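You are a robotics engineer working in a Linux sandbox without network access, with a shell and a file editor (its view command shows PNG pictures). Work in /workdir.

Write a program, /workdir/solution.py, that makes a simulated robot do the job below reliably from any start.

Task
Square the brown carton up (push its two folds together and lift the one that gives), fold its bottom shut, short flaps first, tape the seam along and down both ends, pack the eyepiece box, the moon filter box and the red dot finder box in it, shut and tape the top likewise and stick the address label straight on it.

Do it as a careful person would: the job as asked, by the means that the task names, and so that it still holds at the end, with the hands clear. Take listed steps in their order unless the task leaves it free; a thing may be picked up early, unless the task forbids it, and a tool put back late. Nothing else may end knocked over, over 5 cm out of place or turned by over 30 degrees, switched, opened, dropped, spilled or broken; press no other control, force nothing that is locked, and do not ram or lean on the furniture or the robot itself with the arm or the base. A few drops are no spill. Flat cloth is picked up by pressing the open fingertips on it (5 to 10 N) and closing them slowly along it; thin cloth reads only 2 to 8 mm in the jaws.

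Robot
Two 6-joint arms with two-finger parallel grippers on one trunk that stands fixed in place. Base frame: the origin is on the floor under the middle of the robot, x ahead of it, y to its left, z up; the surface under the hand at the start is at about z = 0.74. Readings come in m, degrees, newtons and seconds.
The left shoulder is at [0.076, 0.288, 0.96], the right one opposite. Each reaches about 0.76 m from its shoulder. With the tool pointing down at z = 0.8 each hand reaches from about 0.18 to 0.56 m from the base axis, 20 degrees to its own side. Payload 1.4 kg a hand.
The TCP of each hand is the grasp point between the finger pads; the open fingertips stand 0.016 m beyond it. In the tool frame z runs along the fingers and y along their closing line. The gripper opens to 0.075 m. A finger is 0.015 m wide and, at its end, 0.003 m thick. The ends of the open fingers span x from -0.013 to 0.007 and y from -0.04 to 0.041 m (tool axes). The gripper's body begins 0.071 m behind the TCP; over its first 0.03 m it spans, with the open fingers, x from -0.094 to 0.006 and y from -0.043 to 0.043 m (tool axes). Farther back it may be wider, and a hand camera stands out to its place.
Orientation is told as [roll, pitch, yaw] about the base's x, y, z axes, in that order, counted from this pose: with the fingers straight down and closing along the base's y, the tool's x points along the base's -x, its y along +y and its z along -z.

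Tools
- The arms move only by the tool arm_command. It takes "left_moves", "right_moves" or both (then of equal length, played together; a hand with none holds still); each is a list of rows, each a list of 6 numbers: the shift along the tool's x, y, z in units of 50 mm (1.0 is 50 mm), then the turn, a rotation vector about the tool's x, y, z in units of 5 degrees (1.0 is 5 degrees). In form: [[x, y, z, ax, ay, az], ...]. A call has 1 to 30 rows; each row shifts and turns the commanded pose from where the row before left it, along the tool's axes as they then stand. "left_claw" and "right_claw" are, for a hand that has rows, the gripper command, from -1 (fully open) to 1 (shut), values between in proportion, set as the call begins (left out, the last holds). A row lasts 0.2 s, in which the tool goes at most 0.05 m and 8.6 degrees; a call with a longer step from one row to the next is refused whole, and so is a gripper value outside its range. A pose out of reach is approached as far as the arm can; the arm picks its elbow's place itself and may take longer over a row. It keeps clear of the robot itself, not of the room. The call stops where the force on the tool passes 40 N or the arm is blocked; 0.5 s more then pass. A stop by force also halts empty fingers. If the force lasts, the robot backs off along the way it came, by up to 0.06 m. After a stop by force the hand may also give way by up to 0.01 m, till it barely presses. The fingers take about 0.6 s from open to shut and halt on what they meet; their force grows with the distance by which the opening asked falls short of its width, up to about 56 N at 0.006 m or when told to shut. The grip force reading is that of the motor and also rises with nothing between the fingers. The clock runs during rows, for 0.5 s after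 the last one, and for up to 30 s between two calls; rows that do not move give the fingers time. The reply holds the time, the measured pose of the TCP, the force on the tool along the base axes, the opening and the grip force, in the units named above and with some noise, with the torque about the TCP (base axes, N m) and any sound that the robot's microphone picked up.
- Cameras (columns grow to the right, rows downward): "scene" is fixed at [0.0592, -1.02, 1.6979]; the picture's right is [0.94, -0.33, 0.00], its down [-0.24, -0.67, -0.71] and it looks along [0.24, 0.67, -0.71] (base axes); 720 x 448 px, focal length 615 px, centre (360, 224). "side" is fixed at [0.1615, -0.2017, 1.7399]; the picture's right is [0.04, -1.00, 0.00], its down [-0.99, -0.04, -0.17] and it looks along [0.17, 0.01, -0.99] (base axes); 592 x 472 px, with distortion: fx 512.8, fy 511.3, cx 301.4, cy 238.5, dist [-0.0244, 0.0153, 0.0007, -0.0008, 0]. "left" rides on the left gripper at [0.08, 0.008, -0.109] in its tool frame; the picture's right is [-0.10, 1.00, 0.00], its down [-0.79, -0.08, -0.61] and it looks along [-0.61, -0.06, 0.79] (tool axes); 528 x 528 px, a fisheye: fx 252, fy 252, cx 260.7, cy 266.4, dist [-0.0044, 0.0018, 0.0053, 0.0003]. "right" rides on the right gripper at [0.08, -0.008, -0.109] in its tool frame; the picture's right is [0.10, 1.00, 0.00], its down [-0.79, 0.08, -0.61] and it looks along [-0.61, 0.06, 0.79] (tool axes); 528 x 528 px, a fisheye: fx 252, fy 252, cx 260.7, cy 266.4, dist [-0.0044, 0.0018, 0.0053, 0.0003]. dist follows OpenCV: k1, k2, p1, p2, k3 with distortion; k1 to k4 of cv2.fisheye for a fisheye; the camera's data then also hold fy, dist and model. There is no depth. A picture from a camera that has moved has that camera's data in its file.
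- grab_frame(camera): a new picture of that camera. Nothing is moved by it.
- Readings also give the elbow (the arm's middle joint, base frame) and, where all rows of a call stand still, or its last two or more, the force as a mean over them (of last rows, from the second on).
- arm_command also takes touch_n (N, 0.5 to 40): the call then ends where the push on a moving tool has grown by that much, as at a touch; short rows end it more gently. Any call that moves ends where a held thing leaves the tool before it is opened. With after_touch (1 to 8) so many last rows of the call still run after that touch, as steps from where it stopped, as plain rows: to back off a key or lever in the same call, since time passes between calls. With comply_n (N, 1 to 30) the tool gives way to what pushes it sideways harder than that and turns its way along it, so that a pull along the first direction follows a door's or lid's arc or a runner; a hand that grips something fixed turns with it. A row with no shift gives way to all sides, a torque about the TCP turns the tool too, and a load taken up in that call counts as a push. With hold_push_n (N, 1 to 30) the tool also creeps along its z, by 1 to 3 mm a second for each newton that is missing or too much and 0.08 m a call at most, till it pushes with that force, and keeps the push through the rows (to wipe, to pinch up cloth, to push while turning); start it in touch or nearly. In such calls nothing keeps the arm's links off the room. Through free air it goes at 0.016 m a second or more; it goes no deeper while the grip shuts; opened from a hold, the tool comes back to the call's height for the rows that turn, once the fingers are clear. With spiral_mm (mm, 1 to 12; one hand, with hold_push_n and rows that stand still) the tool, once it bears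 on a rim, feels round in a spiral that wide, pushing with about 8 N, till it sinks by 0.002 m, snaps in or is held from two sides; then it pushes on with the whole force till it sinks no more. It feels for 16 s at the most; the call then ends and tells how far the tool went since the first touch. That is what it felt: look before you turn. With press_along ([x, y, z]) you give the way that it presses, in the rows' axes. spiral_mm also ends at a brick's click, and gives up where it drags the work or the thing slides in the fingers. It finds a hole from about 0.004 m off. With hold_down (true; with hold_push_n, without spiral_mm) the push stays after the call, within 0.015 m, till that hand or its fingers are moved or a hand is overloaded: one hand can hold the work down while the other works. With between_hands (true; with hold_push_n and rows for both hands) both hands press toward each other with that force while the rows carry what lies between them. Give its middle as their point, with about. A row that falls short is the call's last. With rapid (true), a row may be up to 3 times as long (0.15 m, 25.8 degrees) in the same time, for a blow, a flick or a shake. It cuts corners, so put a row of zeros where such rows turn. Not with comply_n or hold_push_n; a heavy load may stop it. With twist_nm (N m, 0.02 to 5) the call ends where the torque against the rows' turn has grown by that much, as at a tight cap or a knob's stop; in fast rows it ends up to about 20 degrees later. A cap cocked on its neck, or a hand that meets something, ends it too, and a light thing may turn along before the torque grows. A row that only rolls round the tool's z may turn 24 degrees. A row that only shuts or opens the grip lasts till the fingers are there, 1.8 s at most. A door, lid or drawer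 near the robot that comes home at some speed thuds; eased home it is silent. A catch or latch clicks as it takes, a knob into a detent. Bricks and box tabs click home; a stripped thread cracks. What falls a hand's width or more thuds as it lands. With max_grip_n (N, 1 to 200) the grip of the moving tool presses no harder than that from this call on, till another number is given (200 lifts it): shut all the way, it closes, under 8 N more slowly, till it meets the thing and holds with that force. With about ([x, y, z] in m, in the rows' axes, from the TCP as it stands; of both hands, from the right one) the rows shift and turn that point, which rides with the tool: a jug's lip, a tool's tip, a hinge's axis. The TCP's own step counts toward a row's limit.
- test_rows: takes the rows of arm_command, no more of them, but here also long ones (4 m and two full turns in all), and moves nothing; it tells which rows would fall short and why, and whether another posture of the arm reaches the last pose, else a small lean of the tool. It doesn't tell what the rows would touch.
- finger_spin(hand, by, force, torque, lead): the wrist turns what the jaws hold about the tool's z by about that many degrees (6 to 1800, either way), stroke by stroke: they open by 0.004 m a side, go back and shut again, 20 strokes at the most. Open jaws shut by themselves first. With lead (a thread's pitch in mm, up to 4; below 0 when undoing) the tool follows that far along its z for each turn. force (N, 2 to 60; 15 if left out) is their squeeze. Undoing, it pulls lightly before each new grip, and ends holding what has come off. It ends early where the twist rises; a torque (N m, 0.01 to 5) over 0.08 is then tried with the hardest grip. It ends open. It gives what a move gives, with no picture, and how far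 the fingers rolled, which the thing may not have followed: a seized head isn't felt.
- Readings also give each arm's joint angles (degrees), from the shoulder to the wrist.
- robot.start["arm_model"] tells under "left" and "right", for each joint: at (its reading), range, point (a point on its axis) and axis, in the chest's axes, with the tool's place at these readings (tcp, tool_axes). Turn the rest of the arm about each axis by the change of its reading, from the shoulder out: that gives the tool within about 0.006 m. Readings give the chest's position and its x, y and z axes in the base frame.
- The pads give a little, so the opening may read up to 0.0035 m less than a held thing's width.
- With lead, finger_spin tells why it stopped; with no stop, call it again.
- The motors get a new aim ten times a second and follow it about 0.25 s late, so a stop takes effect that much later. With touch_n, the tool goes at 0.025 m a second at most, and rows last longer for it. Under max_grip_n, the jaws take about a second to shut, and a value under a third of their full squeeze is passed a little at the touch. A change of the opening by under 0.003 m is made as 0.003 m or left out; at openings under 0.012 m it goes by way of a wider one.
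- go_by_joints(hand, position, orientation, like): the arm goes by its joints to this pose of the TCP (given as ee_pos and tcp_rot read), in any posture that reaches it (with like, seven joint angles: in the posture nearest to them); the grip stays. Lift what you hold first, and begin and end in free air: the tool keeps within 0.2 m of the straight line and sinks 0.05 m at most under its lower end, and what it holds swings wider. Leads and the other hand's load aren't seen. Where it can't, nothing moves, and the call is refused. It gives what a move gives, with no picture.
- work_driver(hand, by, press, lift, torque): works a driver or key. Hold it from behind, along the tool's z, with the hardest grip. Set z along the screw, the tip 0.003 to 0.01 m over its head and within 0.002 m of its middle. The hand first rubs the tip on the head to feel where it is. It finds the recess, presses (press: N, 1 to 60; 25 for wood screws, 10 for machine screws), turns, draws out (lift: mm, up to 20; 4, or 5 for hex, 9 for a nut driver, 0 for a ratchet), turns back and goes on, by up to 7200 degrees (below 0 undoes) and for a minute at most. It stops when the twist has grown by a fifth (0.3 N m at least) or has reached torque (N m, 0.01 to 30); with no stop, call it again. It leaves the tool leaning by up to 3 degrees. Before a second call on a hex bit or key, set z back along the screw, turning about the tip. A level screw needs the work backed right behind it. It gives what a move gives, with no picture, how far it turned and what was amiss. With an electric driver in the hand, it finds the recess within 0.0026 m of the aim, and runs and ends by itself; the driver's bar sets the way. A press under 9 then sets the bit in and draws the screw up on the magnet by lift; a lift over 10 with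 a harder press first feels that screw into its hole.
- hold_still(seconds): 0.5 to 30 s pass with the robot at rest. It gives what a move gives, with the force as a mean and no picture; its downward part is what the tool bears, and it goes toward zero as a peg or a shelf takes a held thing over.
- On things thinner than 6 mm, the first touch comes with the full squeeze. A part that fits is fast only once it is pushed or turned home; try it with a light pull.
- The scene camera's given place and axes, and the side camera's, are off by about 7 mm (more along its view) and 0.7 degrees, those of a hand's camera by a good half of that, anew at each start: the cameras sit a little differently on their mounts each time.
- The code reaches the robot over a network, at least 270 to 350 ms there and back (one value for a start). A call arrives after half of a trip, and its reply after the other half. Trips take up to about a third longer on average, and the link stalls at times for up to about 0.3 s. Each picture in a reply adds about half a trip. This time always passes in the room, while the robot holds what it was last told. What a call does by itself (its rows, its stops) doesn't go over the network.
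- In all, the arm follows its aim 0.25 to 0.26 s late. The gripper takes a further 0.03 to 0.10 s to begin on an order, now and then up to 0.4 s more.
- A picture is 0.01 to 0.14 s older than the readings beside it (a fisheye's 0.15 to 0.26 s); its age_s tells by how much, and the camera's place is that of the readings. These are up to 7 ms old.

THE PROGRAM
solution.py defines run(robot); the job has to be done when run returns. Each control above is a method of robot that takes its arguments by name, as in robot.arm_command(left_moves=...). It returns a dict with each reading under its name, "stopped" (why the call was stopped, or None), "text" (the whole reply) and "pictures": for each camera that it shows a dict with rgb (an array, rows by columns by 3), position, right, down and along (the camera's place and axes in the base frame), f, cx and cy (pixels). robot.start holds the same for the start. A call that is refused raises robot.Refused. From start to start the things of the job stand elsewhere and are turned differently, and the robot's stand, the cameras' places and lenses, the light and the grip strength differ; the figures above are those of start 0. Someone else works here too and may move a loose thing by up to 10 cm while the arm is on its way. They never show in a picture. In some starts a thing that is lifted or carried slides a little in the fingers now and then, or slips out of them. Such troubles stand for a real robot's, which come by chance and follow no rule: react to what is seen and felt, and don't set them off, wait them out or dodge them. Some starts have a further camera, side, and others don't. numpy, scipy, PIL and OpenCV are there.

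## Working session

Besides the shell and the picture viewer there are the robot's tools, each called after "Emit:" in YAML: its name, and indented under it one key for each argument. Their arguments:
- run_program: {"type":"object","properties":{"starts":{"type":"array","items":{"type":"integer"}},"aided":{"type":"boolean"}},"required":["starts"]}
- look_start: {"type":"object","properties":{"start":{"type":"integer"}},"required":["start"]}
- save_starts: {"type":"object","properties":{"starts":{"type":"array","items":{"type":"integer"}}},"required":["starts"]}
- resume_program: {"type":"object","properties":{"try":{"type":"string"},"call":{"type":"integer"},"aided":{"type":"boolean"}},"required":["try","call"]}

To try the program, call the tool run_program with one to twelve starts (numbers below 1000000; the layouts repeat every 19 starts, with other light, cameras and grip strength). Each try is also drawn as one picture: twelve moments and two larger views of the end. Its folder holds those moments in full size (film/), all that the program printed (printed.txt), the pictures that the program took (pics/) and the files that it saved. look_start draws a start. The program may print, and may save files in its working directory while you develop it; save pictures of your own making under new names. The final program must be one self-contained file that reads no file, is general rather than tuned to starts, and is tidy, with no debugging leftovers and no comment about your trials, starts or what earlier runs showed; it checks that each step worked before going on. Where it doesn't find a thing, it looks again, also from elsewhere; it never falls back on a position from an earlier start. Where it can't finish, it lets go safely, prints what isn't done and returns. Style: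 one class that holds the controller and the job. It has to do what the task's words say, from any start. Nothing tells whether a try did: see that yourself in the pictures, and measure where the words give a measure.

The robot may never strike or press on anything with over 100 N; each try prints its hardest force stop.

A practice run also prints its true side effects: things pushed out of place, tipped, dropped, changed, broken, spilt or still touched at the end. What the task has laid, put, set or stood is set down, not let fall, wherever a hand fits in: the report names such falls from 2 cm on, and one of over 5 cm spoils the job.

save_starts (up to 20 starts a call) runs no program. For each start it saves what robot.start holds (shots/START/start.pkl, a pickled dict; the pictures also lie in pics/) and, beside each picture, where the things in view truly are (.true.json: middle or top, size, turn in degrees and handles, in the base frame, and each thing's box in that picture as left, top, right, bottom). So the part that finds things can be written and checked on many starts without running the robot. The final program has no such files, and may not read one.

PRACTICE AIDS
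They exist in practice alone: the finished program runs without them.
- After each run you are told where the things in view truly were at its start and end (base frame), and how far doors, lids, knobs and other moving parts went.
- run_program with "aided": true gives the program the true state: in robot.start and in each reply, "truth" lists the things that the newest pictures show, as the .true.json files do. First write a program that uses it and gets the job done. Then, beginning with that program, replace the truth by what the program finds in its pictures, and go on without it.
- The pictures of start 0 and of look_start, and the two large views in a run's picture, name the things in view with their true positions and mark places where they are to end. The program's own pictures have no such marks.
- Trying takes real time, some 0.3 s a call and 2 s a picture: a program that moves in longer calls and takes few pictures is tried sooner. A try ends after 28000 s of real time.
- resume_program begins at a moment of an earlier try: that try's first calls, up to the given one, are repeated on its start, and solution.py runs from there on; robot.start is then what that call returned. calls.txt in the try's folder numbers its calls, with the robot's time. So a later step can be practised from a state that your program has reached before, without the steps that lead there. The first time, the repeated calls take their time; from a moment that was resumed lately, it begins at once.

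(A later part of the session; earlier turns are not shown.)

```bash
cd /workdir; cat dev/lab.py; cat /tmp/a.py; echo -----; cat /tmp/d.py; echo -----; cat /tmp/e.py; cat dev/build.py
```

```text
import sys,json,glob,time,pickle,os; sys.path.insert(0,'/workdir/dev')
from job import *
np.set_printoptions(precision=3,suppress=True,linewidth=200)
def qread(r,h): return inverse(h,vec(*r[h+'_ee_pos']),Rotation.from_euler('xyz',r[h+'_tcp_rot'],degrees=True).as_matrix()@TOOL_DOWN)
def loadview(f):
    d=json.load(open(f[:-4]+'.json')); d['rgb']=cv2.imread(f)[...,::-1].copy(); name=[k for k in('left','right','scene') if k in os.path.basename(f).split('.')[0].split('_')[:2]][0]
    v=View(name,d,qread(d['r'],name) if name in HANDS else None); v.r=d['r']; v.T={t['name'].replace('brown carton ',''):t for t in d.get('truth') or []}; v.f=f; return v
def domask(v,cal):
    S=[arm_spheres(h,qread(v.r,h)+cal.offsets(h),hand_spheres(h,v.r[h+'_grip_width'])) for h in HANDS]
    v.mask(np.vstack([s[0] for s in S]),np.concatenate([s[1] for s in S]))
def sight(views,cal):
    s=Sight(views,cal)
    for v in s.views: domask(v,cal)
    return s
def overlay(v,things,k=1.5,col=(0,255,255),about=None,half=None,H=400,gam=1):
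    im=np.uint8(255*(v.rgb[...,::-1]/255.)**gam); im[v.free==0]//=2; M=np.array([[k,0,k/2-.5],[0,k,k/2-.5]]); size=(int(im.shape[1]*k),int(im.shape[0]*k))
    if about is not None: u,w=v.project(about); k=H/2/(half*v.focus[0]/norm(about-v.eye)); M=np.array([[k,0,H/2-k*u],[0,k,H/2-k*w]]); size=(H,H)
    im=cv2.warpAffine(im,M,size,flags=cv2.INTER_CUBIC); bx=[b for t in things for b in t.boxes]
    for t in things:
        e=Outline(t,.004).of(t)
        for u,w in v.project(e[v.sees_edges(e,bx),0])@M[:,:2].T+M[:,2]: cv2.circle(im,(int(u*4),int(w*4)),2,col,-1,cv2.LINE_AA,2)
    return im
def grid(ims,cols,f='/workdir/v/m.png'):
    H=max(i.shape[0] for i in ims); ims=[np.pad(i,((0,H-i.shape[0]),(0,0),(0,0))) for i in ims]
    rows=[np.hstack(ims[i:i+cols]) for i in range(0,len(ims),cols)]; W=max(r.shape[1] for r in rows); cv2.imwrite(f,np.vstack([np.pad(r,((0,0),(0,W-r.shape[1]),(0,0))) for r in rows]))
def truth_things(T):
    o={}
    for k in GOODS:
        if k in T: o[k]=Thing(solid,T[k]["centre"],T[k]["yaw"],shape=GOODS[k][0],colour=GOODS[k][1])
    if 'goods board' in T: o['board']=Thing(solid,T["goods board"]["centre"],T["goods board"]["yaw"],shape=BOARD)
    if 'red tape gun' in T: o['gun']=Thing(gun_parts,T['red tape gun']['centre'],T['red tape gun']['yaw'])
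    if 'address label' in T: o['feeder']=Thing(feeder_parts,T['address label']['centre'],T['address label']['yaw'])
    if 'brown carton' in T: t=T['brown carton']; o['carton']=Thing(carton_parts,vec(*t['centre'][:2],TABLE+PLY+.075*sin(2))+.075*heading(t['yaw']),t['yaw'],0,90,[2]+[0]*8)
    return o
import sys; sys.path.insert(0,'/workdir/dev')
from lab import *
np.set_printoptions(precision=1)
SP=[.01,.01,0,5]
def find_all(s):
    o={}
    for k,(size,col) in GOODS.items():
        z=TABLE+BOARD[2]+size[2]/2; p=s.spot(col,.02,(.15,-.3,z),(.65,.5,z)); o[k]=s.locate(Thing(solid,p,0,shape=size,colour=col),(.016,.016,90),SP,count=2)
    g=[t for t,_ in o.values()]; bx=[b for t in g for b in t.boxes]
    o['board']=s.locate(Thing(solid,(*g[2].centre[:2],TABLE+BOARD[2]/2),g[0].yaw,shape=BOARD),(.016,.016,10),SP,bx,count=1)
    p=s.spot('red',.03,(.15,-.7,.795),(.7,-.2,.795)); o['gun']=s.locate(Thing(gun_parts,p-REEL-.026*Z,0,colour='red'),(.04,.04,30),SP,count=2)
    o['feeder']=s.locate(Thing(feeder_parts,(.55,.18,.815),-90,colour='white'),(.15,.18,45),SP,count=2)
    o['sign']=s.locate(Thing(sign_parts,(.65,-.15,TABLE),0,colour='white'),(.15,.2,0),[.01,.01,0,2],count=1)
    bx=[b for t,_ in o.values() for b in t.boxes]
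    o['carton']=s.locate(Thing(carton_parts,(.4,-.2,TABLE+PLY+.0026),-80,0,90,[2]+[0]*8),(.15,.15,30),SP,bx)
    return o
for st in map(int,sys.argv[1:]):
    run=f'runs/048_start{st}'; vs=[loadview(f) for f in sorted(glob.glob(run+'/my/*.png'))]; T={}
    for v in vs: T.update(v.T)
    vs=[v for v in vs if (v.name!='scene' and int(os.path.basename(v.f)[:3]) in(3,4,7,8,13,14,23,24,26,27)) or '028' in v.f]; cal=Calibration(); t0=time.time()
    for h in HANDS: cal.learn_mounting([v for v in vs if v.name==h and v.r[h+'_grip_width']>.07])
    cal0=copy.deepcopy(cal); s=sight(vs,cal); s.tie(); t1=time.time(); s0=copy.copy(s); th=truth_things(T)
    o=find_all(s); t2=time.time(); names=list(o)
    L,sc=s.fit([o[k][0] for k in names],[SP]*len(o),keep=True,reaches=(8,6,4,3,2,2)); s.teach(cal); t3=time.time()
    print('start',st,np.array([t1-t0,t2-t1,t3-t2]),'scores',(np.array([o[k][1] for k in o])*100).astype(int),(np.array(sc)*100).astype(int))
    est=dict(zip(names,L)); s2=copy.copy(s); s2.certainty=s0.certainty*.3
    L2,sc2=s2.fit([th[k].changed(slice(0),[]) if k in th else est[k] for k in names],[[.0005,.0005,0,.3] if k in th else SP for k in names],keep=True,reaches=(8,6,4,3,2,2)); s2.teach(cal0); tr=dict(zip(names,L2)); print('   truthfit',(np.array(sc2)*100).astype(int))
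    for h in HANDS: print('  ',h,np.degrees(cal.offsets(h)),np.degrees(cal0.offsets(h)),cal.mean[cal.FIRST[h]+6:][:3]*1000)
    e=[]
    for k,h in(('eyepiece box',LEFT),('feeder',LEFT),('carton',LEFT),('carton',RIGHT),('gun',RIGHT)):
        R=turn(Z,np.degrees(np.arctan2(est[k].centre[1]-.3*SIDE[h],est[k].centre[0])))@turn(Y,-35)@TOOL_DOWN; a=forward(h,inverse(h,est[k].centre,R)-cal.offsets(h)+cal0.offsets(h))
        e.append(f'{k[:3]}{h[0]} abs{(est[k].centre-tr[k].centre)[:2]*1000} rel{(a.tcp-tr[k].centre)*1000} {wrapped(est[k].yaw-tr[k].yaw,180):.1f}')
    print('   '+'\n   '.join(e))
    grid([overlay(v,L,1) for v in s.views[:6]],3,f'/workdir/v/m{st}.png')
-----
import sys; sys.path.insert(0,'/workdir/dev')
from lab import *
np.set_printoptions(precision=1)
SP=[.01,.01,0,5]
for st in map(int,sys.argv[1:]):
    run=f'runs/048_start{st}'; vs=[loadview(f) for f in sorted(glob.glob(run+'/my/*.png'))]; T={}
    for v in vs: T.update(v.T)
    vs=[v for v in vs if v.name!='scene' or '028' in v.f]; cal=Calibration()
    for h in HANDS: cal.learn_mounting([v for v in vs if v.name==h and v.r[h+'_grip_width']>.07])
    s=sight(vs,cal); s.slack*=9; s.certainty=np.linalg.inv(s.effect@cal.spread@s.effect.T*2+s.slack); s.tie(); th=truth_things(T); names=list(th)
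    L=[]
    for k in names:
        t=th[k]; t.colour={'gun':'red','feeder':'white'}.get(k,t.colour); L.append(s.locate(t,(.024,.024,3),SP,[b for j in names if j!=k for b in th[j].boxes])[0])
    s1=copy.copy(s); L,sc=s1.fit(L,[SP]*len(L),keep=True,reaches=(8,6,4,3,2,2)); e0=s.errors.copy()
    for f in(.25,.5,.75,1,1):
        M=[a.changed(slice(4),a.state[:4]+f*np.r_[(th[k].centre-a.centre),wrapped(th[k].yaw-a.yaw,180)]) for a,k in zip(L,names)]
        s1.certainty=s.certainty; M,sc=s1.fit(M,[[.0004,.0004,0,.25]]*len(L),keep=True,reaches=(5,4,3,2))
    print(st,(np.array(sc)*100).astype(int))
    pickle.dump((cal,[(v.name,v.joints,v.given_eye,cal.effect(v),v.error) for v in s1.views],s1.certainty),open(f'/tmp/pv{st}.pkl','wb'))
-----
import sys; sys.path.insert(0,'/workdir/dev')
from lab import *
np.set_printoptions(precision=2)
D=[pickle.load(open(f'/tmp/pv{st}.pkl','rb')) for st in(4,7,2,18,9,15)]
def grav(h,q):
    a=forward(h,q); com=a.pivots[4]+.07*a.axes[:,2]; t=-levers(a,com)[:,2]*10
    t[:3]+=-levers(a,(a.pivots[2]+a.pivots[3])/2)[:3,2]*10; t[1]+=-levers(a,(a.pivots[1]+a.pivots[2])/2)[1,2]*15; t[5]=-levers(a,com+.01*a.axes[:,0])[5,2]*10; return t
N=np.r_[[.0012]*3,[.003]*3]
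def run(feats,name):
    G=None; rows=[]
    for cal,V,_ in D:
        V=[v for v in V if v[0]!='scene']; A=np.vstack([v[3] for v in V]); e=np.concatenate([v[4] for v in V])-A@cal.mean
        F=np.vstack([feats(v) for v in V]); K=A@cal.spread@A.T+np.diag(np.tile(N,len(V))**2); rows.append((F,e,np.linalg.inv(K),A,cal))
    H=sum(F.T@Ki@F for F,e,Ki,A,c in rows)+1e-6*np.eye(F.shape[1]); b=np.linalg.solve(H,sum(F.T@Ki@e for F,e,Ki,A,c in rows))
    chi=sum((e-F@b)@Ki@(e-F@b) for F,e,Ki,A,c in rows); th=np.array([c.spread@A.T@Ki@(e-F@b) for F,e,Ki,A,c in rows]); res=np.concatenate([e-F@b-A@t for (F,e,Ki,A,c),t in zip(rows,th)]).reshape(-1,6)
    J=np.degrees(np.vstack([th[:,:6],th[:,12:18]]))
    print(name,'chi',round(chi),'b',np.degrees(b),'+-',np.degrees(np.sqrt(np.diag(np.linalg.inv(H)))),'\n   res',res[:,:3].std(0)*1000,np.degrees(res[:,3:].std(0)),'joint mean',J.mean(0),'sd',J.std(0)); return J
Jq=lambda v:v[3][:,:6] if v[0]==LEFT else v[3][:,12:18]
run(lambda v:np.zeros((6,1)),'none')
run(lambda v:Jq(v),'const')
J=run(lambda v:Jq(v)[:,1:]*grav(v[0],v[1])[1:],'flex'); print(J)
run(lambda v:Jq(v)[:,1:]*np.tanh(grav(v[0],v[1])[1:]/.1),'lash')
print([grav(v[0],v[1]).round(1) for v in D[0][1] if v[0]==LEFT])
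import glob,sys
def build(out='/workdir/dev/job.py'):
    open(out,'w').write(''.join(open(f).read() for f in sorted(glob.glob('/workdir/src/*.py'))))
if __name__=='__main__': build(*sys.argv[1:])
```

```bash
cd /workdir; cat dev/core.py dev/steps.py dev/world.py; cat tools/layouts.py; python tools/layouts.py
```

```text
import sys, os, pickle, json, time
sys.path.insert(0,'/workdir/dev')
from world import *
np.set_printoptions(precision=3,suppress=True,linewidth=160)
L,Rt='left','right'
DOWN=R0.copy()
def down(yaw=0,pitch=0,roll=0): return rpy2R([roll,pitch,yaw])
class Core:
    def __init__(s,robot):
        s.robot=robot; s.n=0; s.T={}; s.dry=type(robot).__name__=='Fake'
        s.take(robot.start)
        s.cmd={h:s.pose(h) for h in (L,Rt)} if 'left_ee_pos' in robot.start else {}
        s.mem={}
        f='/workdir/dev/resume.txt'
        if robot.start.get('time',1)>0.01 and os.path.exists(f):
            tr,n=open(f).read().split(); 
            st=pickle.load(open(f'/workdir/runs/{tr}/state.pkl','rb'))[int(n)]
            s.cmd,s.mem,s.r,s.T=st; s.n=int(n); s.take(robot.start)
        s.states={}; s.start_n=s.n
    def take(s,r):
        if 'left_ee_pos' in r: s.r={k:v for k,v in r.items() if k!='pictures'}
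        for t in r.get('truth',[]) or []: s.T[t['name'].replace('brown carton ','')]=t
        s.seen=[t['name'].replace('brown carton ','') for t in r.get('truth',[]) or []]
    def call(s,name,**k):
        r=getattr(s.robot,name)(**k); s.n+=1; s.take(r)
        if name!='grab_frame':
            with open('log.pkl','ab') as f: pickle.dump((s.n,name,dict(s.cmd),s.r),f)
        return r
    def mark(s,txt=''):
        s.states[s.n]=pickle.loads(pickle.dumps((s.cmd,s.mem,s.r,s.T)))
        pickle.dump(s.states,open('state.pkl','wb'))
        print(f'== mark {s.n} t={s.r["time"]} {txt}')
    def pose(s,h): return np.array(s.r[h+'_ee_pos'],float),rpy2R(s.r[h+'_tcp_rot'])
    def force(s,h): return np.array(s.r.get(h+'_mean force',s.r[h+'_force']))
    def show(s,tag='',hs=(L,Rt),tr=True):
        o=f'[{s.n}] {tag}'
        f=lambda v,k=1:','.join(f'{x*k:.0f}' for x in v)
        for h in hs:
            p,R=s.pose(h); c=s.cmd[h]
            o+=f' |{h[0]} {f(p,1000)} e{f(p-c[0],1000)} r{f(np.degrees(rv(R@c[1].T)))} F{f(s.force(h))} w{s.r[h+"_grip_width"]*1000:.0f}'
        if s.r.get('stopped'): o+=' STOP '+str(s.r['stopped'])[:40]
        print(o+(' '+s.changes() if tr else '')); s.notes()
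    def changes(s):
        last=s.__dict__.setdefault('_last',{}); o=[]
        for k in s.seen:
            t=s.T[k]
            if k in('inside','back wall') or 'centre' not in t: continue
            v=(round(t['now']),) if 'now' in t else (*[round(x*1000) for x in t['centre']],round(t.get('yaw',0)),t.get('tilt',0))
            n='W' if k.endswith('wall') else (k[0]+k.split()[1][0].upper() if 'now' in t else {'brown carton':'C','red tape gun':'G'}.get(k,k[:5]))
            if n not in last and not s.start_n: last[n]=v
            if n not in last or max(abs(a-b) for a,b in zip(v,last[n]))>1: o.append(n+'='+','.join(map(str,v))); last[n]=v
        return ' '.join(o)
    def servo(s,tg,n=2,tol=0.0015,**k):
        for _ in range(n):
            e={h:tg[h][0]-s.pose(h)[0] for h in tg}
            if max(np.linalg.norm(x) for x in e.values())<tol: break
            s.move({h:[(s.cmd[h][0]+np.clip(e[h],-.015,.015),s.cmd[h][1])] for h in tg},**k)
    def notes(s):
        for l in s.r['text'].split('\n'):
            if not l.startswith(('time','left_','right_','chest','left joints allow','right joints allow','stops so far')): print('     >',l[:250])
    def snap(s,cam,name=None):
        r=s.call('grab_frame',camera=cam); d=r['pictures'][cam]; os.makedirs('my',exist_ok=True)
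        f=f'my/{s.n:03d}_{cam}'+('_'+name if name else '')
        cv2.imwrite(f+'.png',d['rgb'][...,::-1])
        json.dump({**{k:(v.tolist() if hasattr(v,'tolist') else v) for k,v in d.items() if k!='rgb'},'truth':r.get('truth'),'r':{k:v for k,v in s.r.items() if k not in('text','truth')}},open(f+'.json','w'))
        return Cam(d)
    def angles(s):
        print('   truth:',{k.replace(' flap','').replace('bottom','B').replace('top','T'):s.T[k]['now'] for k in s.seen if 'now' in s.T[k]}, [(k,s.T[k]['centre'],s.T[k]['yaw'],s.T[k]['tilt']) for k in s.seen if k in('brown carton','red tape gun')])
    def move(s,paths,v=0.15,w=40,claw=None,hold=0,chk=True,**opt):
        """paths: {hand:[(p,R),...]} equal lengths"""
        hs=list(paths); cur={h:s.cmd[h] for h in hs}; seq={h:[] for h in hs}
        for i in range(len(paths[hs[0]])):
            n=1
            for h in hs:
                p,R=paths[h][i]; n=max(n,np.ceil(np.linalg.norm(p-cur[h][0])/(v*.2)-1e-6),np.ceil(ang(cur[h][1],R)/(w*.2)-1e-6))
            for h in hs:
                p,R=paths[h][i]; p0,Ra=cur[h]; d=rv(Ra.T@R)
                for k in range(1,int(n)+1): seq[h].append((p0+(p-p0)*k/n,Ra@Rot.from_rotvec(d*k/n).as_matrix()))
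                cur[h]=(np.array(p,float),R)
        for h in hs: seq[h]+= [seq[h][-1]]*hold
        N=len(seq[hs[0]])
        for h in hs:
            m=[margin(h,*x) for x in seq[h]]
            if min(m)<0: i=int(np.argmin(m)); raise RuntimeError(f'unreachable {h} row {i}/{N} {seq[h][i][0]} {R2rpy(seq[h][i][1])} q={ik(h,*seq[h][i])}')
            obs={**truth_obs(s.T),**s.mem.get('obs',{})}
            for k_ in s.mem.get('ignore',()): obs.pop(k_,None)
            wd=s.r[h+'_grip_width'] if not claw or h not in claw else (1-claw[h])*0.0375
            if chk:
                o={}
                for x in seq[h][::-2]:
                    for k_,v_ in clear(h,*x,wd,obs).items(): o[k_]=min(o.get(k_,9),v_-(0.015 if k_.endswith(('plate','baseL','baseR')) else 0))
                if min(o.values())<0.004: print(f'   !! {s.n} {h} {worst(o)}')
        if chk:
            wds={h:s.r[h+'_grip_width'] for h in (L,Rt)}
            d=min(between(*[hand(h,*(seq[h][i] if h in hs else s.cmd[h]),wds[h]) for h in (L,Rt)]) for i in range(N-1,-1,-3))
            if d<0.01: print(f'   !! {s.n} arms {d*1000:.0f}')
        for a in range(0,N,30):
            k=dict(opt)
            for h in hs:
                rows=[]; p0,Ra=s.cmd[h]
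                for p,R in seq[h][a:a+30]:
                    rows.append([float(x) for x in np.r_[Ra.T@(p-p0)/0.05,np.degrees(rv(Ra.T@R))/5]]); p0,Ra=p,R
                k[h+'_moves']=rows; s.cmd[h]=(p0,Ra)
                if claw and h in claw and a==0: k[h+'_claw']=float(claw[h])
            r=s.call('arm_command',**k)
            if r['stopped']:
                for h in hs: s.cmd[h]=s.pose(h)
                return False
            if 'out of reach' in r['text']:
                s.notes()
                for h in hs: s.cmd[h]=s.pose(h)
                raise RuntimeError('out of reach')
        return True
    def to(s,h,p,R=None,**k):
        if 'claw' in k: k['claw']={h:k['claw']}
        return s.move({h:[(np.array(p,float),s.cmd[h][1] if R is None else R)]},**k)
    def by(s,h,d,**k): return s.to(h,s.cmd[h][0]+np.array(d),**k)
    def grip(s,h,c,hold=3,**k): return s.move({h:[s.cmd[h]]},claw={h:c},hold=hold,**k)
    def jgo(s,h,p,R):
        r=s.call('go_by_joints',hand=h,position=[float(x) for x in p],orientation=[float(x) for x in R2rpy(R)]); s.cmd[h]=(np.array(p,float),R); return r
    def upright(s):
        """centre (x,y) and yaw of the long axis from the truth of the two short walls"""
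        a,b=(np.array(s.T[k]['centre']) for k in('left wall','right wall')); u=a-b; u[2]=0; u=unit(u)
        if u[1]<0: u=-u
        return (a+b)/2,u
def side(h,u,t,spin=0,lean=0):
    sg=1 if h=='left' else -1; t=np.radians(t)
    R=frame(-Z*np.cos(t)-sg*u*np.sin(t),x=sg*u*np.cos(t)-Z*np.sin(t))
    return rot(Z,sg*spin)@rot(u,-lean)@R
def other(h): return L if h==Rt else Rt
SG={L:1,Rt:-1}
from core import *
def gun_pick(s,c,G,g):
    p,R=c+G@g[0],G@g[1]
    s.to(Rt,p+0.09*Z,R,claw=-0.35,w=42); s.to(Rt,p+0.012*Z,v=0.1); s.servo({Rt:(p,R)},n=2,v=0.04); s.grip(Rt,1,hold=3,max_grip_n=200)
def get_gun(s,c,G):
    s.mem['ignore']=('handle','roll','nose','roller')
    g=grasp(0,0,-.085)
    s.to(Rt,V(.38,-.40,.98),down(0,-10)); gun_pick(s,c,G,g)
    s.by(Rt,0.05*Z,v=0.06,hold=2)
    piv=c+G@V(.036,.01,0); G1=rot(Z,50); c=piv+G1@G.T@(c-piv); G=G1
    s.to(Rt,c+G@g[0]+0.05*Z,G@g[1]); s.to(Rt,c+G@g[0]+0.003*Z,v=0.04); s.grip(Rt,-0.35); s.by(Rt,0.09*Z); s.show('staged',(Rt,))
    if not s.dry: t=s.T['red tape gun']; c=V(*t['centre']); G=rot(Z,t['yaw'])
    g=grasp(10,1); s.to(Rt,s.cmd[Rt][0]+0.02*Z,down(-40)); gun_pick(s,c,G,g)
    s.by(Rt,0.12*Z,v=0.06,hold=2)
GG=grasp(10,1)
def gunpose(p,m,tau,F=(0,0,0)):
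    G=gunR(m,tau); tp,R=toolpose(p,G,GG); com=p+G@(V(.03,0,0)-ROLLER); W=V(0,0,4.5)
    return loaded(Rt,tp,R,V(*F)+W,M=np.cross(p-tp,F)+np.cross(com-tp,W))
def roller(s):
    tp,R=s.pose(Rt); G=R@GG[1].T; return tp-G@(GG[0]-ROLLER),G
def dirv(psi): return rot(Z,psi)@X
def psi_of(u): return np.degrees(np.arctan2(u[1],u[0]))
def sq_pose(h,c,psi,gap=0,F=0,half=.1085,ph=-30,t=25,up=0,k=1.):
    nn=-SG[h]*dirv(psi); R=rot(Z,k*(psi-90))@rot(Y,ph)@rot(X,-t*SG[h])@rot(Z,-20*SG[h])@DOWN; at=c-nn*(half+gap)
    return loaded(h,at-support(R,0,nn),R,F*nn+up*Z,at)
def slide(s,c0,p0,c1,p1,z):
    both=lambda seq,**k:s.move({h:[sq_pose(h,*a,k=.45) for a in seq] for h in (L,Rt)},**k)
    c0=V(*c0[:2],z); c1=V(*c1[:2],z)
    both([(c0+.12*Z,p0,.04)],claw={L:1,Rt:1}); both([(c0,p0,.03)]); both([(c0,p0,0,3)],v=.05); s.show('sq')
    both([(c0+(c1-c0)*f,p0+(p1-p0)*f,0,3) for f in np.linspace(0,1,7)[1:]],v=.06,hold=1); s.show('slid')
    both([(c1,p1,.03)],v=.06); both([(c1+.12*Z,p1,.04)])
def tilted(az,t,spin=0):
    d=dirv(az); t=np.radians(t)
    return frame(-Z*np.cos(t)-d*np.sin(t),x=d*np.cos(t)-Z*np.sin(t))@rot(Z,spin)
def held(s): return s.dry or s.r['right_grip_width']>.012
def gun_truth(s):
    s.to(Rt,V(.40,-.42,.95),down(-30,-15),claw=-.35); s.snap(Rt); t=s.T['red tape gun']; print('gun',t['centre'],t['yaw'],t['tilt']); return V(*t['centre']),rot(Z,t['yaw'])
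def gun_ready(s,c,G,ready):
    get_gun(s,c,G)
    for k in range(3):
        if held(s): s.by(Rt,.05*Z)
        if held(s): s.move({Rt:ready},hold=1)
        if held(s): return
        print('LOST'); s.by(Rt,.05*Z); c,G=gun_truth(s); gun_pick(s,c,G,grasp(10,1)); s.by(Rt,0.12*Z,v=0.06,hold=2)
import itertools
def choose(h,fn,obs={},**grid):
    best=None
    for vals in itertools.product(*grid.values()):
        k=dict(zip(grid,vals))
        try: P=fn(**k)
        except RuntimeError: continue
        m=min(margin(h,*x) for x in P)
        if m<3 or (best and m<best[0]): continue
        cl=min(v-(.015 if n.endswith('plate') else 0) for x in P for n,v in clear(h,*x,0,obs).items())
        sc=min(m,cl*1500)
        if not best or sc>best[0]: best=(sc,k,m,cl)
    print('# choose',h,best); return best[1]
from geo import *
def _line(a,b,r0,r1,n): return np.c_[np.linspace(a,b,n),np.linspace(r0,r1,n)]
def _finger():
    o=[]
    for t in np.linspace(0,1,9):
        z=0.0145-t*0.0725; th=0.003+0.023*t; x0=-0.010-0.083*t**1.25; r=th/2
        for x in np.linspace(0.007-r,x0+min(r,0.006),max(2,int(np.ceil((0.007-x0)/max(0.008,r))))): o.append([x,r,z,r if x>-0.05 else min(r,0.009)])
    return np.array(o)
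FING=_finger()
BODY=np.vstack([[[x,y,-0.074,0.014] for x in np.linspace(-0.008,-0.081,5) for y in np.linspace(-0.034,0.034,5)],_line(V(-.044,0,-.1),V(-.044,0,-.17),.03,.03,5)])
CAMB=np.vstack([_line(V(-.01,0,-.121),V(.07,0,-.12),.008,.008,7),[[.088,0,-.117,.019]]])
def hand(h,p,R,w,arm=True):
    """dict of sphere arrays"""
    f=np.vstack([FING+[0,w/2,0,0],FING*[1,-1,1,1]-[0,w/2,0,0]]); c=CAMB+[0,0.008 if h=='left' else -0.008,0,0]
    T=lambda S:np.c_[p+S[:,:3]@R.T,S[:,3]]
    o={'fing':T(f),'body':T(BODY),'cam':T(c)}
    if arm:
        r=ik(h,p,R,True)
        if r is None: return o
        q,d=r; u=unit(d['w']-d['j4']); er=unit((d['sh']-V(0.06,0.3 if h=='left' else -0.3,0.96))); et=np.cross(Z,er); out=np.cross(u,et)
        fa=unit(d['j4']-d['el']); up=np.cross(fa,et); k=d['el']+0.06*rot(et,13.75)@up
        o['wrist']=np.vstack([_line(d['w']+0.045*out,d['w']+0.072*out,.034,.034,3),_line(d['j4'],d['w']+0.05*out-0.02*u,.036,.034,4)])
        o['fore']=np.vstack([_line(k,d['j4'],.042,.034,10),_line(d['el'],k,.045,.045,2)])
        o['upper']=_line(d['sh'],d['el'],.045,.045,9)
    return o
def box(c,half,R=np.eye(3)): return ('b',np.array(c,float),np.array(half,float),R)
def cyl(c,r,hh,R=np.eye(3)): return ('c',np.array(c,float),V(r,hh),R)
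def sd(S,ob):
    kind,c,half,R=ob; l=(S[:,:3]-c)@R
    d=(np.abs(l) if kind=='b' else np.c_[np.hypot(l[:,0],l[:,1]),np.abs(l[:,2])])-half
    return np.linalg.norm(np.maximum(d,0),axis=1)+np.minimum(d.max(1),0)-S[:,3]
def gun_parts(c,R):
    return {'roll':cyl(c+R@V(.036,.010,0),.052,.027,R),'handle':box(c+R@V(-.088,-.018,0),[.065,.011,.016],R),'roller':cyl(c+R@V(.1415,-.05,0),.012,.027,R),'nose':box(c+R@V(.108,-.028,0),[.03,.016,.027],R@rot(Z,-50))}
def gun_spheres(c,R):
    S=[[.036+.03*np.cos(a),.01+.03*np.sin(a),z,.022] for a in np.arange(0,6.28,.52) for z in(-.008,.008)]+[[x,-.018,0,.016] for x in np.arange(-.14,-.02,.02)]+[[.1415,-.05,z,.012] for z in(-.015,0,.015)]
    S=np.array(S); return np.c_[c+S[:,:3]@R.T,S[:,3]]
ROBOT={'plate':box([.03,0,.8175],[.13,.42,.0275]),'pole':cyl([0,0,1.2],.03,.36),'baseL':cyl([.06,.3,.9],.05,.09),'baseR':cyl([.06,-.3,.9],.05,.09)}
def card(x,y,yaw=0):
    R=rot(Z,yaw); return box(V(x,y,.74)+R@V(.075,0,.125),[.002,.235,.146],R@rot(Y,31))
def truth_obs(T):
    o={}
    for k in('eyepiece box','moon filter box','red dot finder box','goods board','label feeder'):
        if k in T: o[k[:5]]=box(T[k]['centre'],np.array(T[k]['size'])/2,rot(Z,T[k]['yaw']))
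    if 'label feeder' not in T and 'address label' in T:
        t=T['address label']; R=rot(Z,t['yaw']); o['label']=box(V(*t['centre'][:2],.777)+R@V(0,.014,0),[.06,.072,.0375],R)
    if 'red tape gun' in T and T['red tape gun']['centre'][2]<0.772: o.update(gun_parts(np.array(T['red tape gun']['centre']),rot(Z,T['red tape gun']['yaw'])))
    return o
def clear(h,p,R,w,obs,table=True,robot=True):
    H=hand(h,p,R,w); o={}
    for part,S in H.items():
        if table and part!='fing': o[part+'/table']=(S[:,2]-S[:,3]).min()-0.74
        for n,ob in list(obs.items())+(list(ROBOT.items()) if robot and part not in('upper',) else []):
            if part=='fore' and n.startswith('base'): continue
            o[part+'/'+n]=sd(S,ob).min()
    return o
def worst(o,n=2): return ' '.join(f'{k}:{v*1000:.0f}' for k,v in sorted(o.items(),key=lambda x:x[1])[:n])
def between(A,B):
    A=np.vstack(list(A.values())) if isinstance(A,dict) else A; B=np.vstack(list(B.values())) if isinstance(B,dict) else B
    return (np.linalg.norm(A[:,None,:3]-B[None,:,:3],axis=2)-A[:,None,3]-B[None,:,3]).min()
def nat(h,p,tilt=15,spin=0,side=0):
    d=np.array(p)-V(0.06,0.3 if h=='left' else -0.3,0)
    return rot(Z,np.degrees(np.arctan2(d[1],d[0])))@rot(Y,-tilt)@rot(X,side)@rot(Z,spin)@R0
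def tcp(tip,R): return (tip-0.016*R[:,2],R)
def carton(c,E,fl=None):
    """boxes of the squared carton; E columns: ex (length), ew (front->back), eh (bottom->top); fl: angles of (bottom short, bottom long, top short, top long)"""
    fl=fl or (0,0,0,0); o={'walls':box(c,[.1085,.0785,.05],E)}
    for e,(sh,lg) in ((-1,fl[:2]),(1,fl[2:])):
        for sg in(-1,1):
            for n,ax,dist,half,piv,a in(('S',X,.105,.071,.047,sh),('L',Y,.075,.101,.051,lg)):
                a=a[(sg+1)//2] if isinstance(a,(tuple,list)) else a; a=np.radians(a)
                u=e*Z*np.cos(a)-sg*ax*np.sin(a); nn=sg*ax*np.cos(a)+e*Z*np.sin(a)
                o[f'{"bt"[(e+1)//2]}{n}{sg:+d}']=box(c+E@(sg*dist*ax+e*piv*Z+.0375*u+.0017*nn),[half,.0375,.0017],E@np.column_stack([np.cross(u,nn),u,nn]))
    return o
def generic(xe):
    return {'gun':box([xe+.22,-.47,.77],[.17,.09,.03]),'goods':box([xe+.16,.2,.767],[.12,.2,.027]),'feeder':box([xe+.33,.2,.778],[.08,.15,.038]),'card':card(xe+.385,-.15)}
def support(R,w,n):
    """fingertip point (relative to TCP) that leads along n; mean of the two fingers if they tie"""
    P=np.array([[x,y,.016] for x in(-.013,.007) for y in(-w/2-.003,w/2+.003)])@R.T; d=P@n; k=np.exp((d-d.max())/.0007); return k@P/k.sum()
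ROLLER=V(.1415,-.05,0)
def gunR(m,tau):
    c,s=np.cos(np.radians(tau)),np.sin(np.radians(tau)); gx=-Z*c-m*s; gy=-m*c+Z*s; return np.column_stack([gx,gy,np.cross(gx,gy)])
def grasp(beta,rev,gx=-.05,gz=-.005): return V(gx,-.018,gz),rot(Y,-beta)@(rot(Z,180)@R0 if rev else R0)
def toolpose(p,G,g): return p+G@(g[0]-ROLLER),G@g[1]
import sys,glob,json; sys.path.insert(0,'/workdir/dev')
from geo import *
ims=[]
for n in range(19):
    T={}
    for f in glob.glob(f'shots/{n}/pics/*.true.json'):
        for t in json.load(open(f))['things']: T[t['name']]=t
    g=lambda k:(f"{T[k]['centre'][0]:.3f},{T[k]['centre'][1]:+.3f},{T[k]['yaw']:.0f}" if k in T else '-')
    print(n,'C',g('brown carton'),'B',g('goods board'),'L',g('address label'),'G',g('red tape gun'),'side' if glob.glob(f'shots/{n}/pics/*side.png') else '')
    c=loadcam(glob.glob(f'shots/{n}/pics/*scene.png')[0]); o=np.ascontiguousarray(c.ortho(.74,.1,.8,-.7,.5,.003)[...,::-1])
    for x in np.arange(.2,.8,.1): cv2.line(o,(0,int((.8-x)/.003)),(8,int((.8-x)/.003)),(0,255,255),1)
    for y in np.arange(-.6,.5,.2): cv2.line(o,(int((.5-y)/.003),225),(int((.5-y)/.003),233),(0,255,255),1)
    cv2.putText(o,str(n),(12,18),0,.6,(0,255,255),2); ims.append(o)
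ims.append(ims[0]*0)
cv2.imwrite('v/m.png',np.vstack([np.hstack(ims[i:i+4]) for i in range(0,20,4)]))
0 C 0.328,-0.199,-67 B 0.352,+0.061,-128 L 0.515,+0.108,-92 G - side
1 C 0.409,-0.209,-77 B 0.451,+0.083,121 L 0.626,+0.132,-101 G - side
2 C 0.363,-0.044,-88 B 0.358,+0.176,168 L 0.543,+0.246,-101 G - side
3 C 0.390,-0.070,-90 B 0.325,+0.185,93 L 0.514,+0.210,-90 G - side
4 C 0.440,-0.120,-90 B 0.428,+0.256,-99 L 0.564,+0.160,-90 G - side
5 C 0.406,-0.152,-72 B 0.416,+0.180,122 L 0.590,+0.117,-75 G - side
6 C 0.390,-0.170,-90 B 0.316,+0.088,167 L 0.514,+0.110,-90 G - side
7 C 0.497,-0.099,-75 B 0.449,+0.228,-101 L 0.611,+0.138,-60 G - side
8 C 0.440,-0.170,-90 B 0.358,+0.209,-180 L 0.564,+0.110,-90 G - side
9 C 0.384,-0.150,-79 B 0.401,+0.184,-53 L 0.596,+0.121,-103 G - side
10 C - B 0.355,+0.103,-86 L 0.564,+0.110,-90 G - side
11 C - B 0.426,+0.203,156 L 0.611,+0.180,-111 G - side
12 C 0.366,-0.108,-74 B - L 0.587,+0.248,-96 G - side
13 C 0.440,-0.170,-90 B 0.393,+0.213,-148 L 0.564,+0.110,-90 G - side
14 C 0.340,-0.120,-90 B 0.306,+0.165,178 L 0.464,+0.160,-90 G - side
15 C 0.296,-0.172,-90 B 0.295,+0.059,77 L 0.464,+0.139,-77 G - side
16 C 0.425,-0.110,-84 B 0.413,+0.295,-100 L 0.566,+0.200,-81 G - side
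17 C 0.390,-0.170,-90 B 0.331,+0.108,-153 L 0.514,+0.110,-90 G - side
18 C 0.328,-0.139,-64 B 0.326,+0.206,39 L 0.493,+0.209,-94 G - side
```

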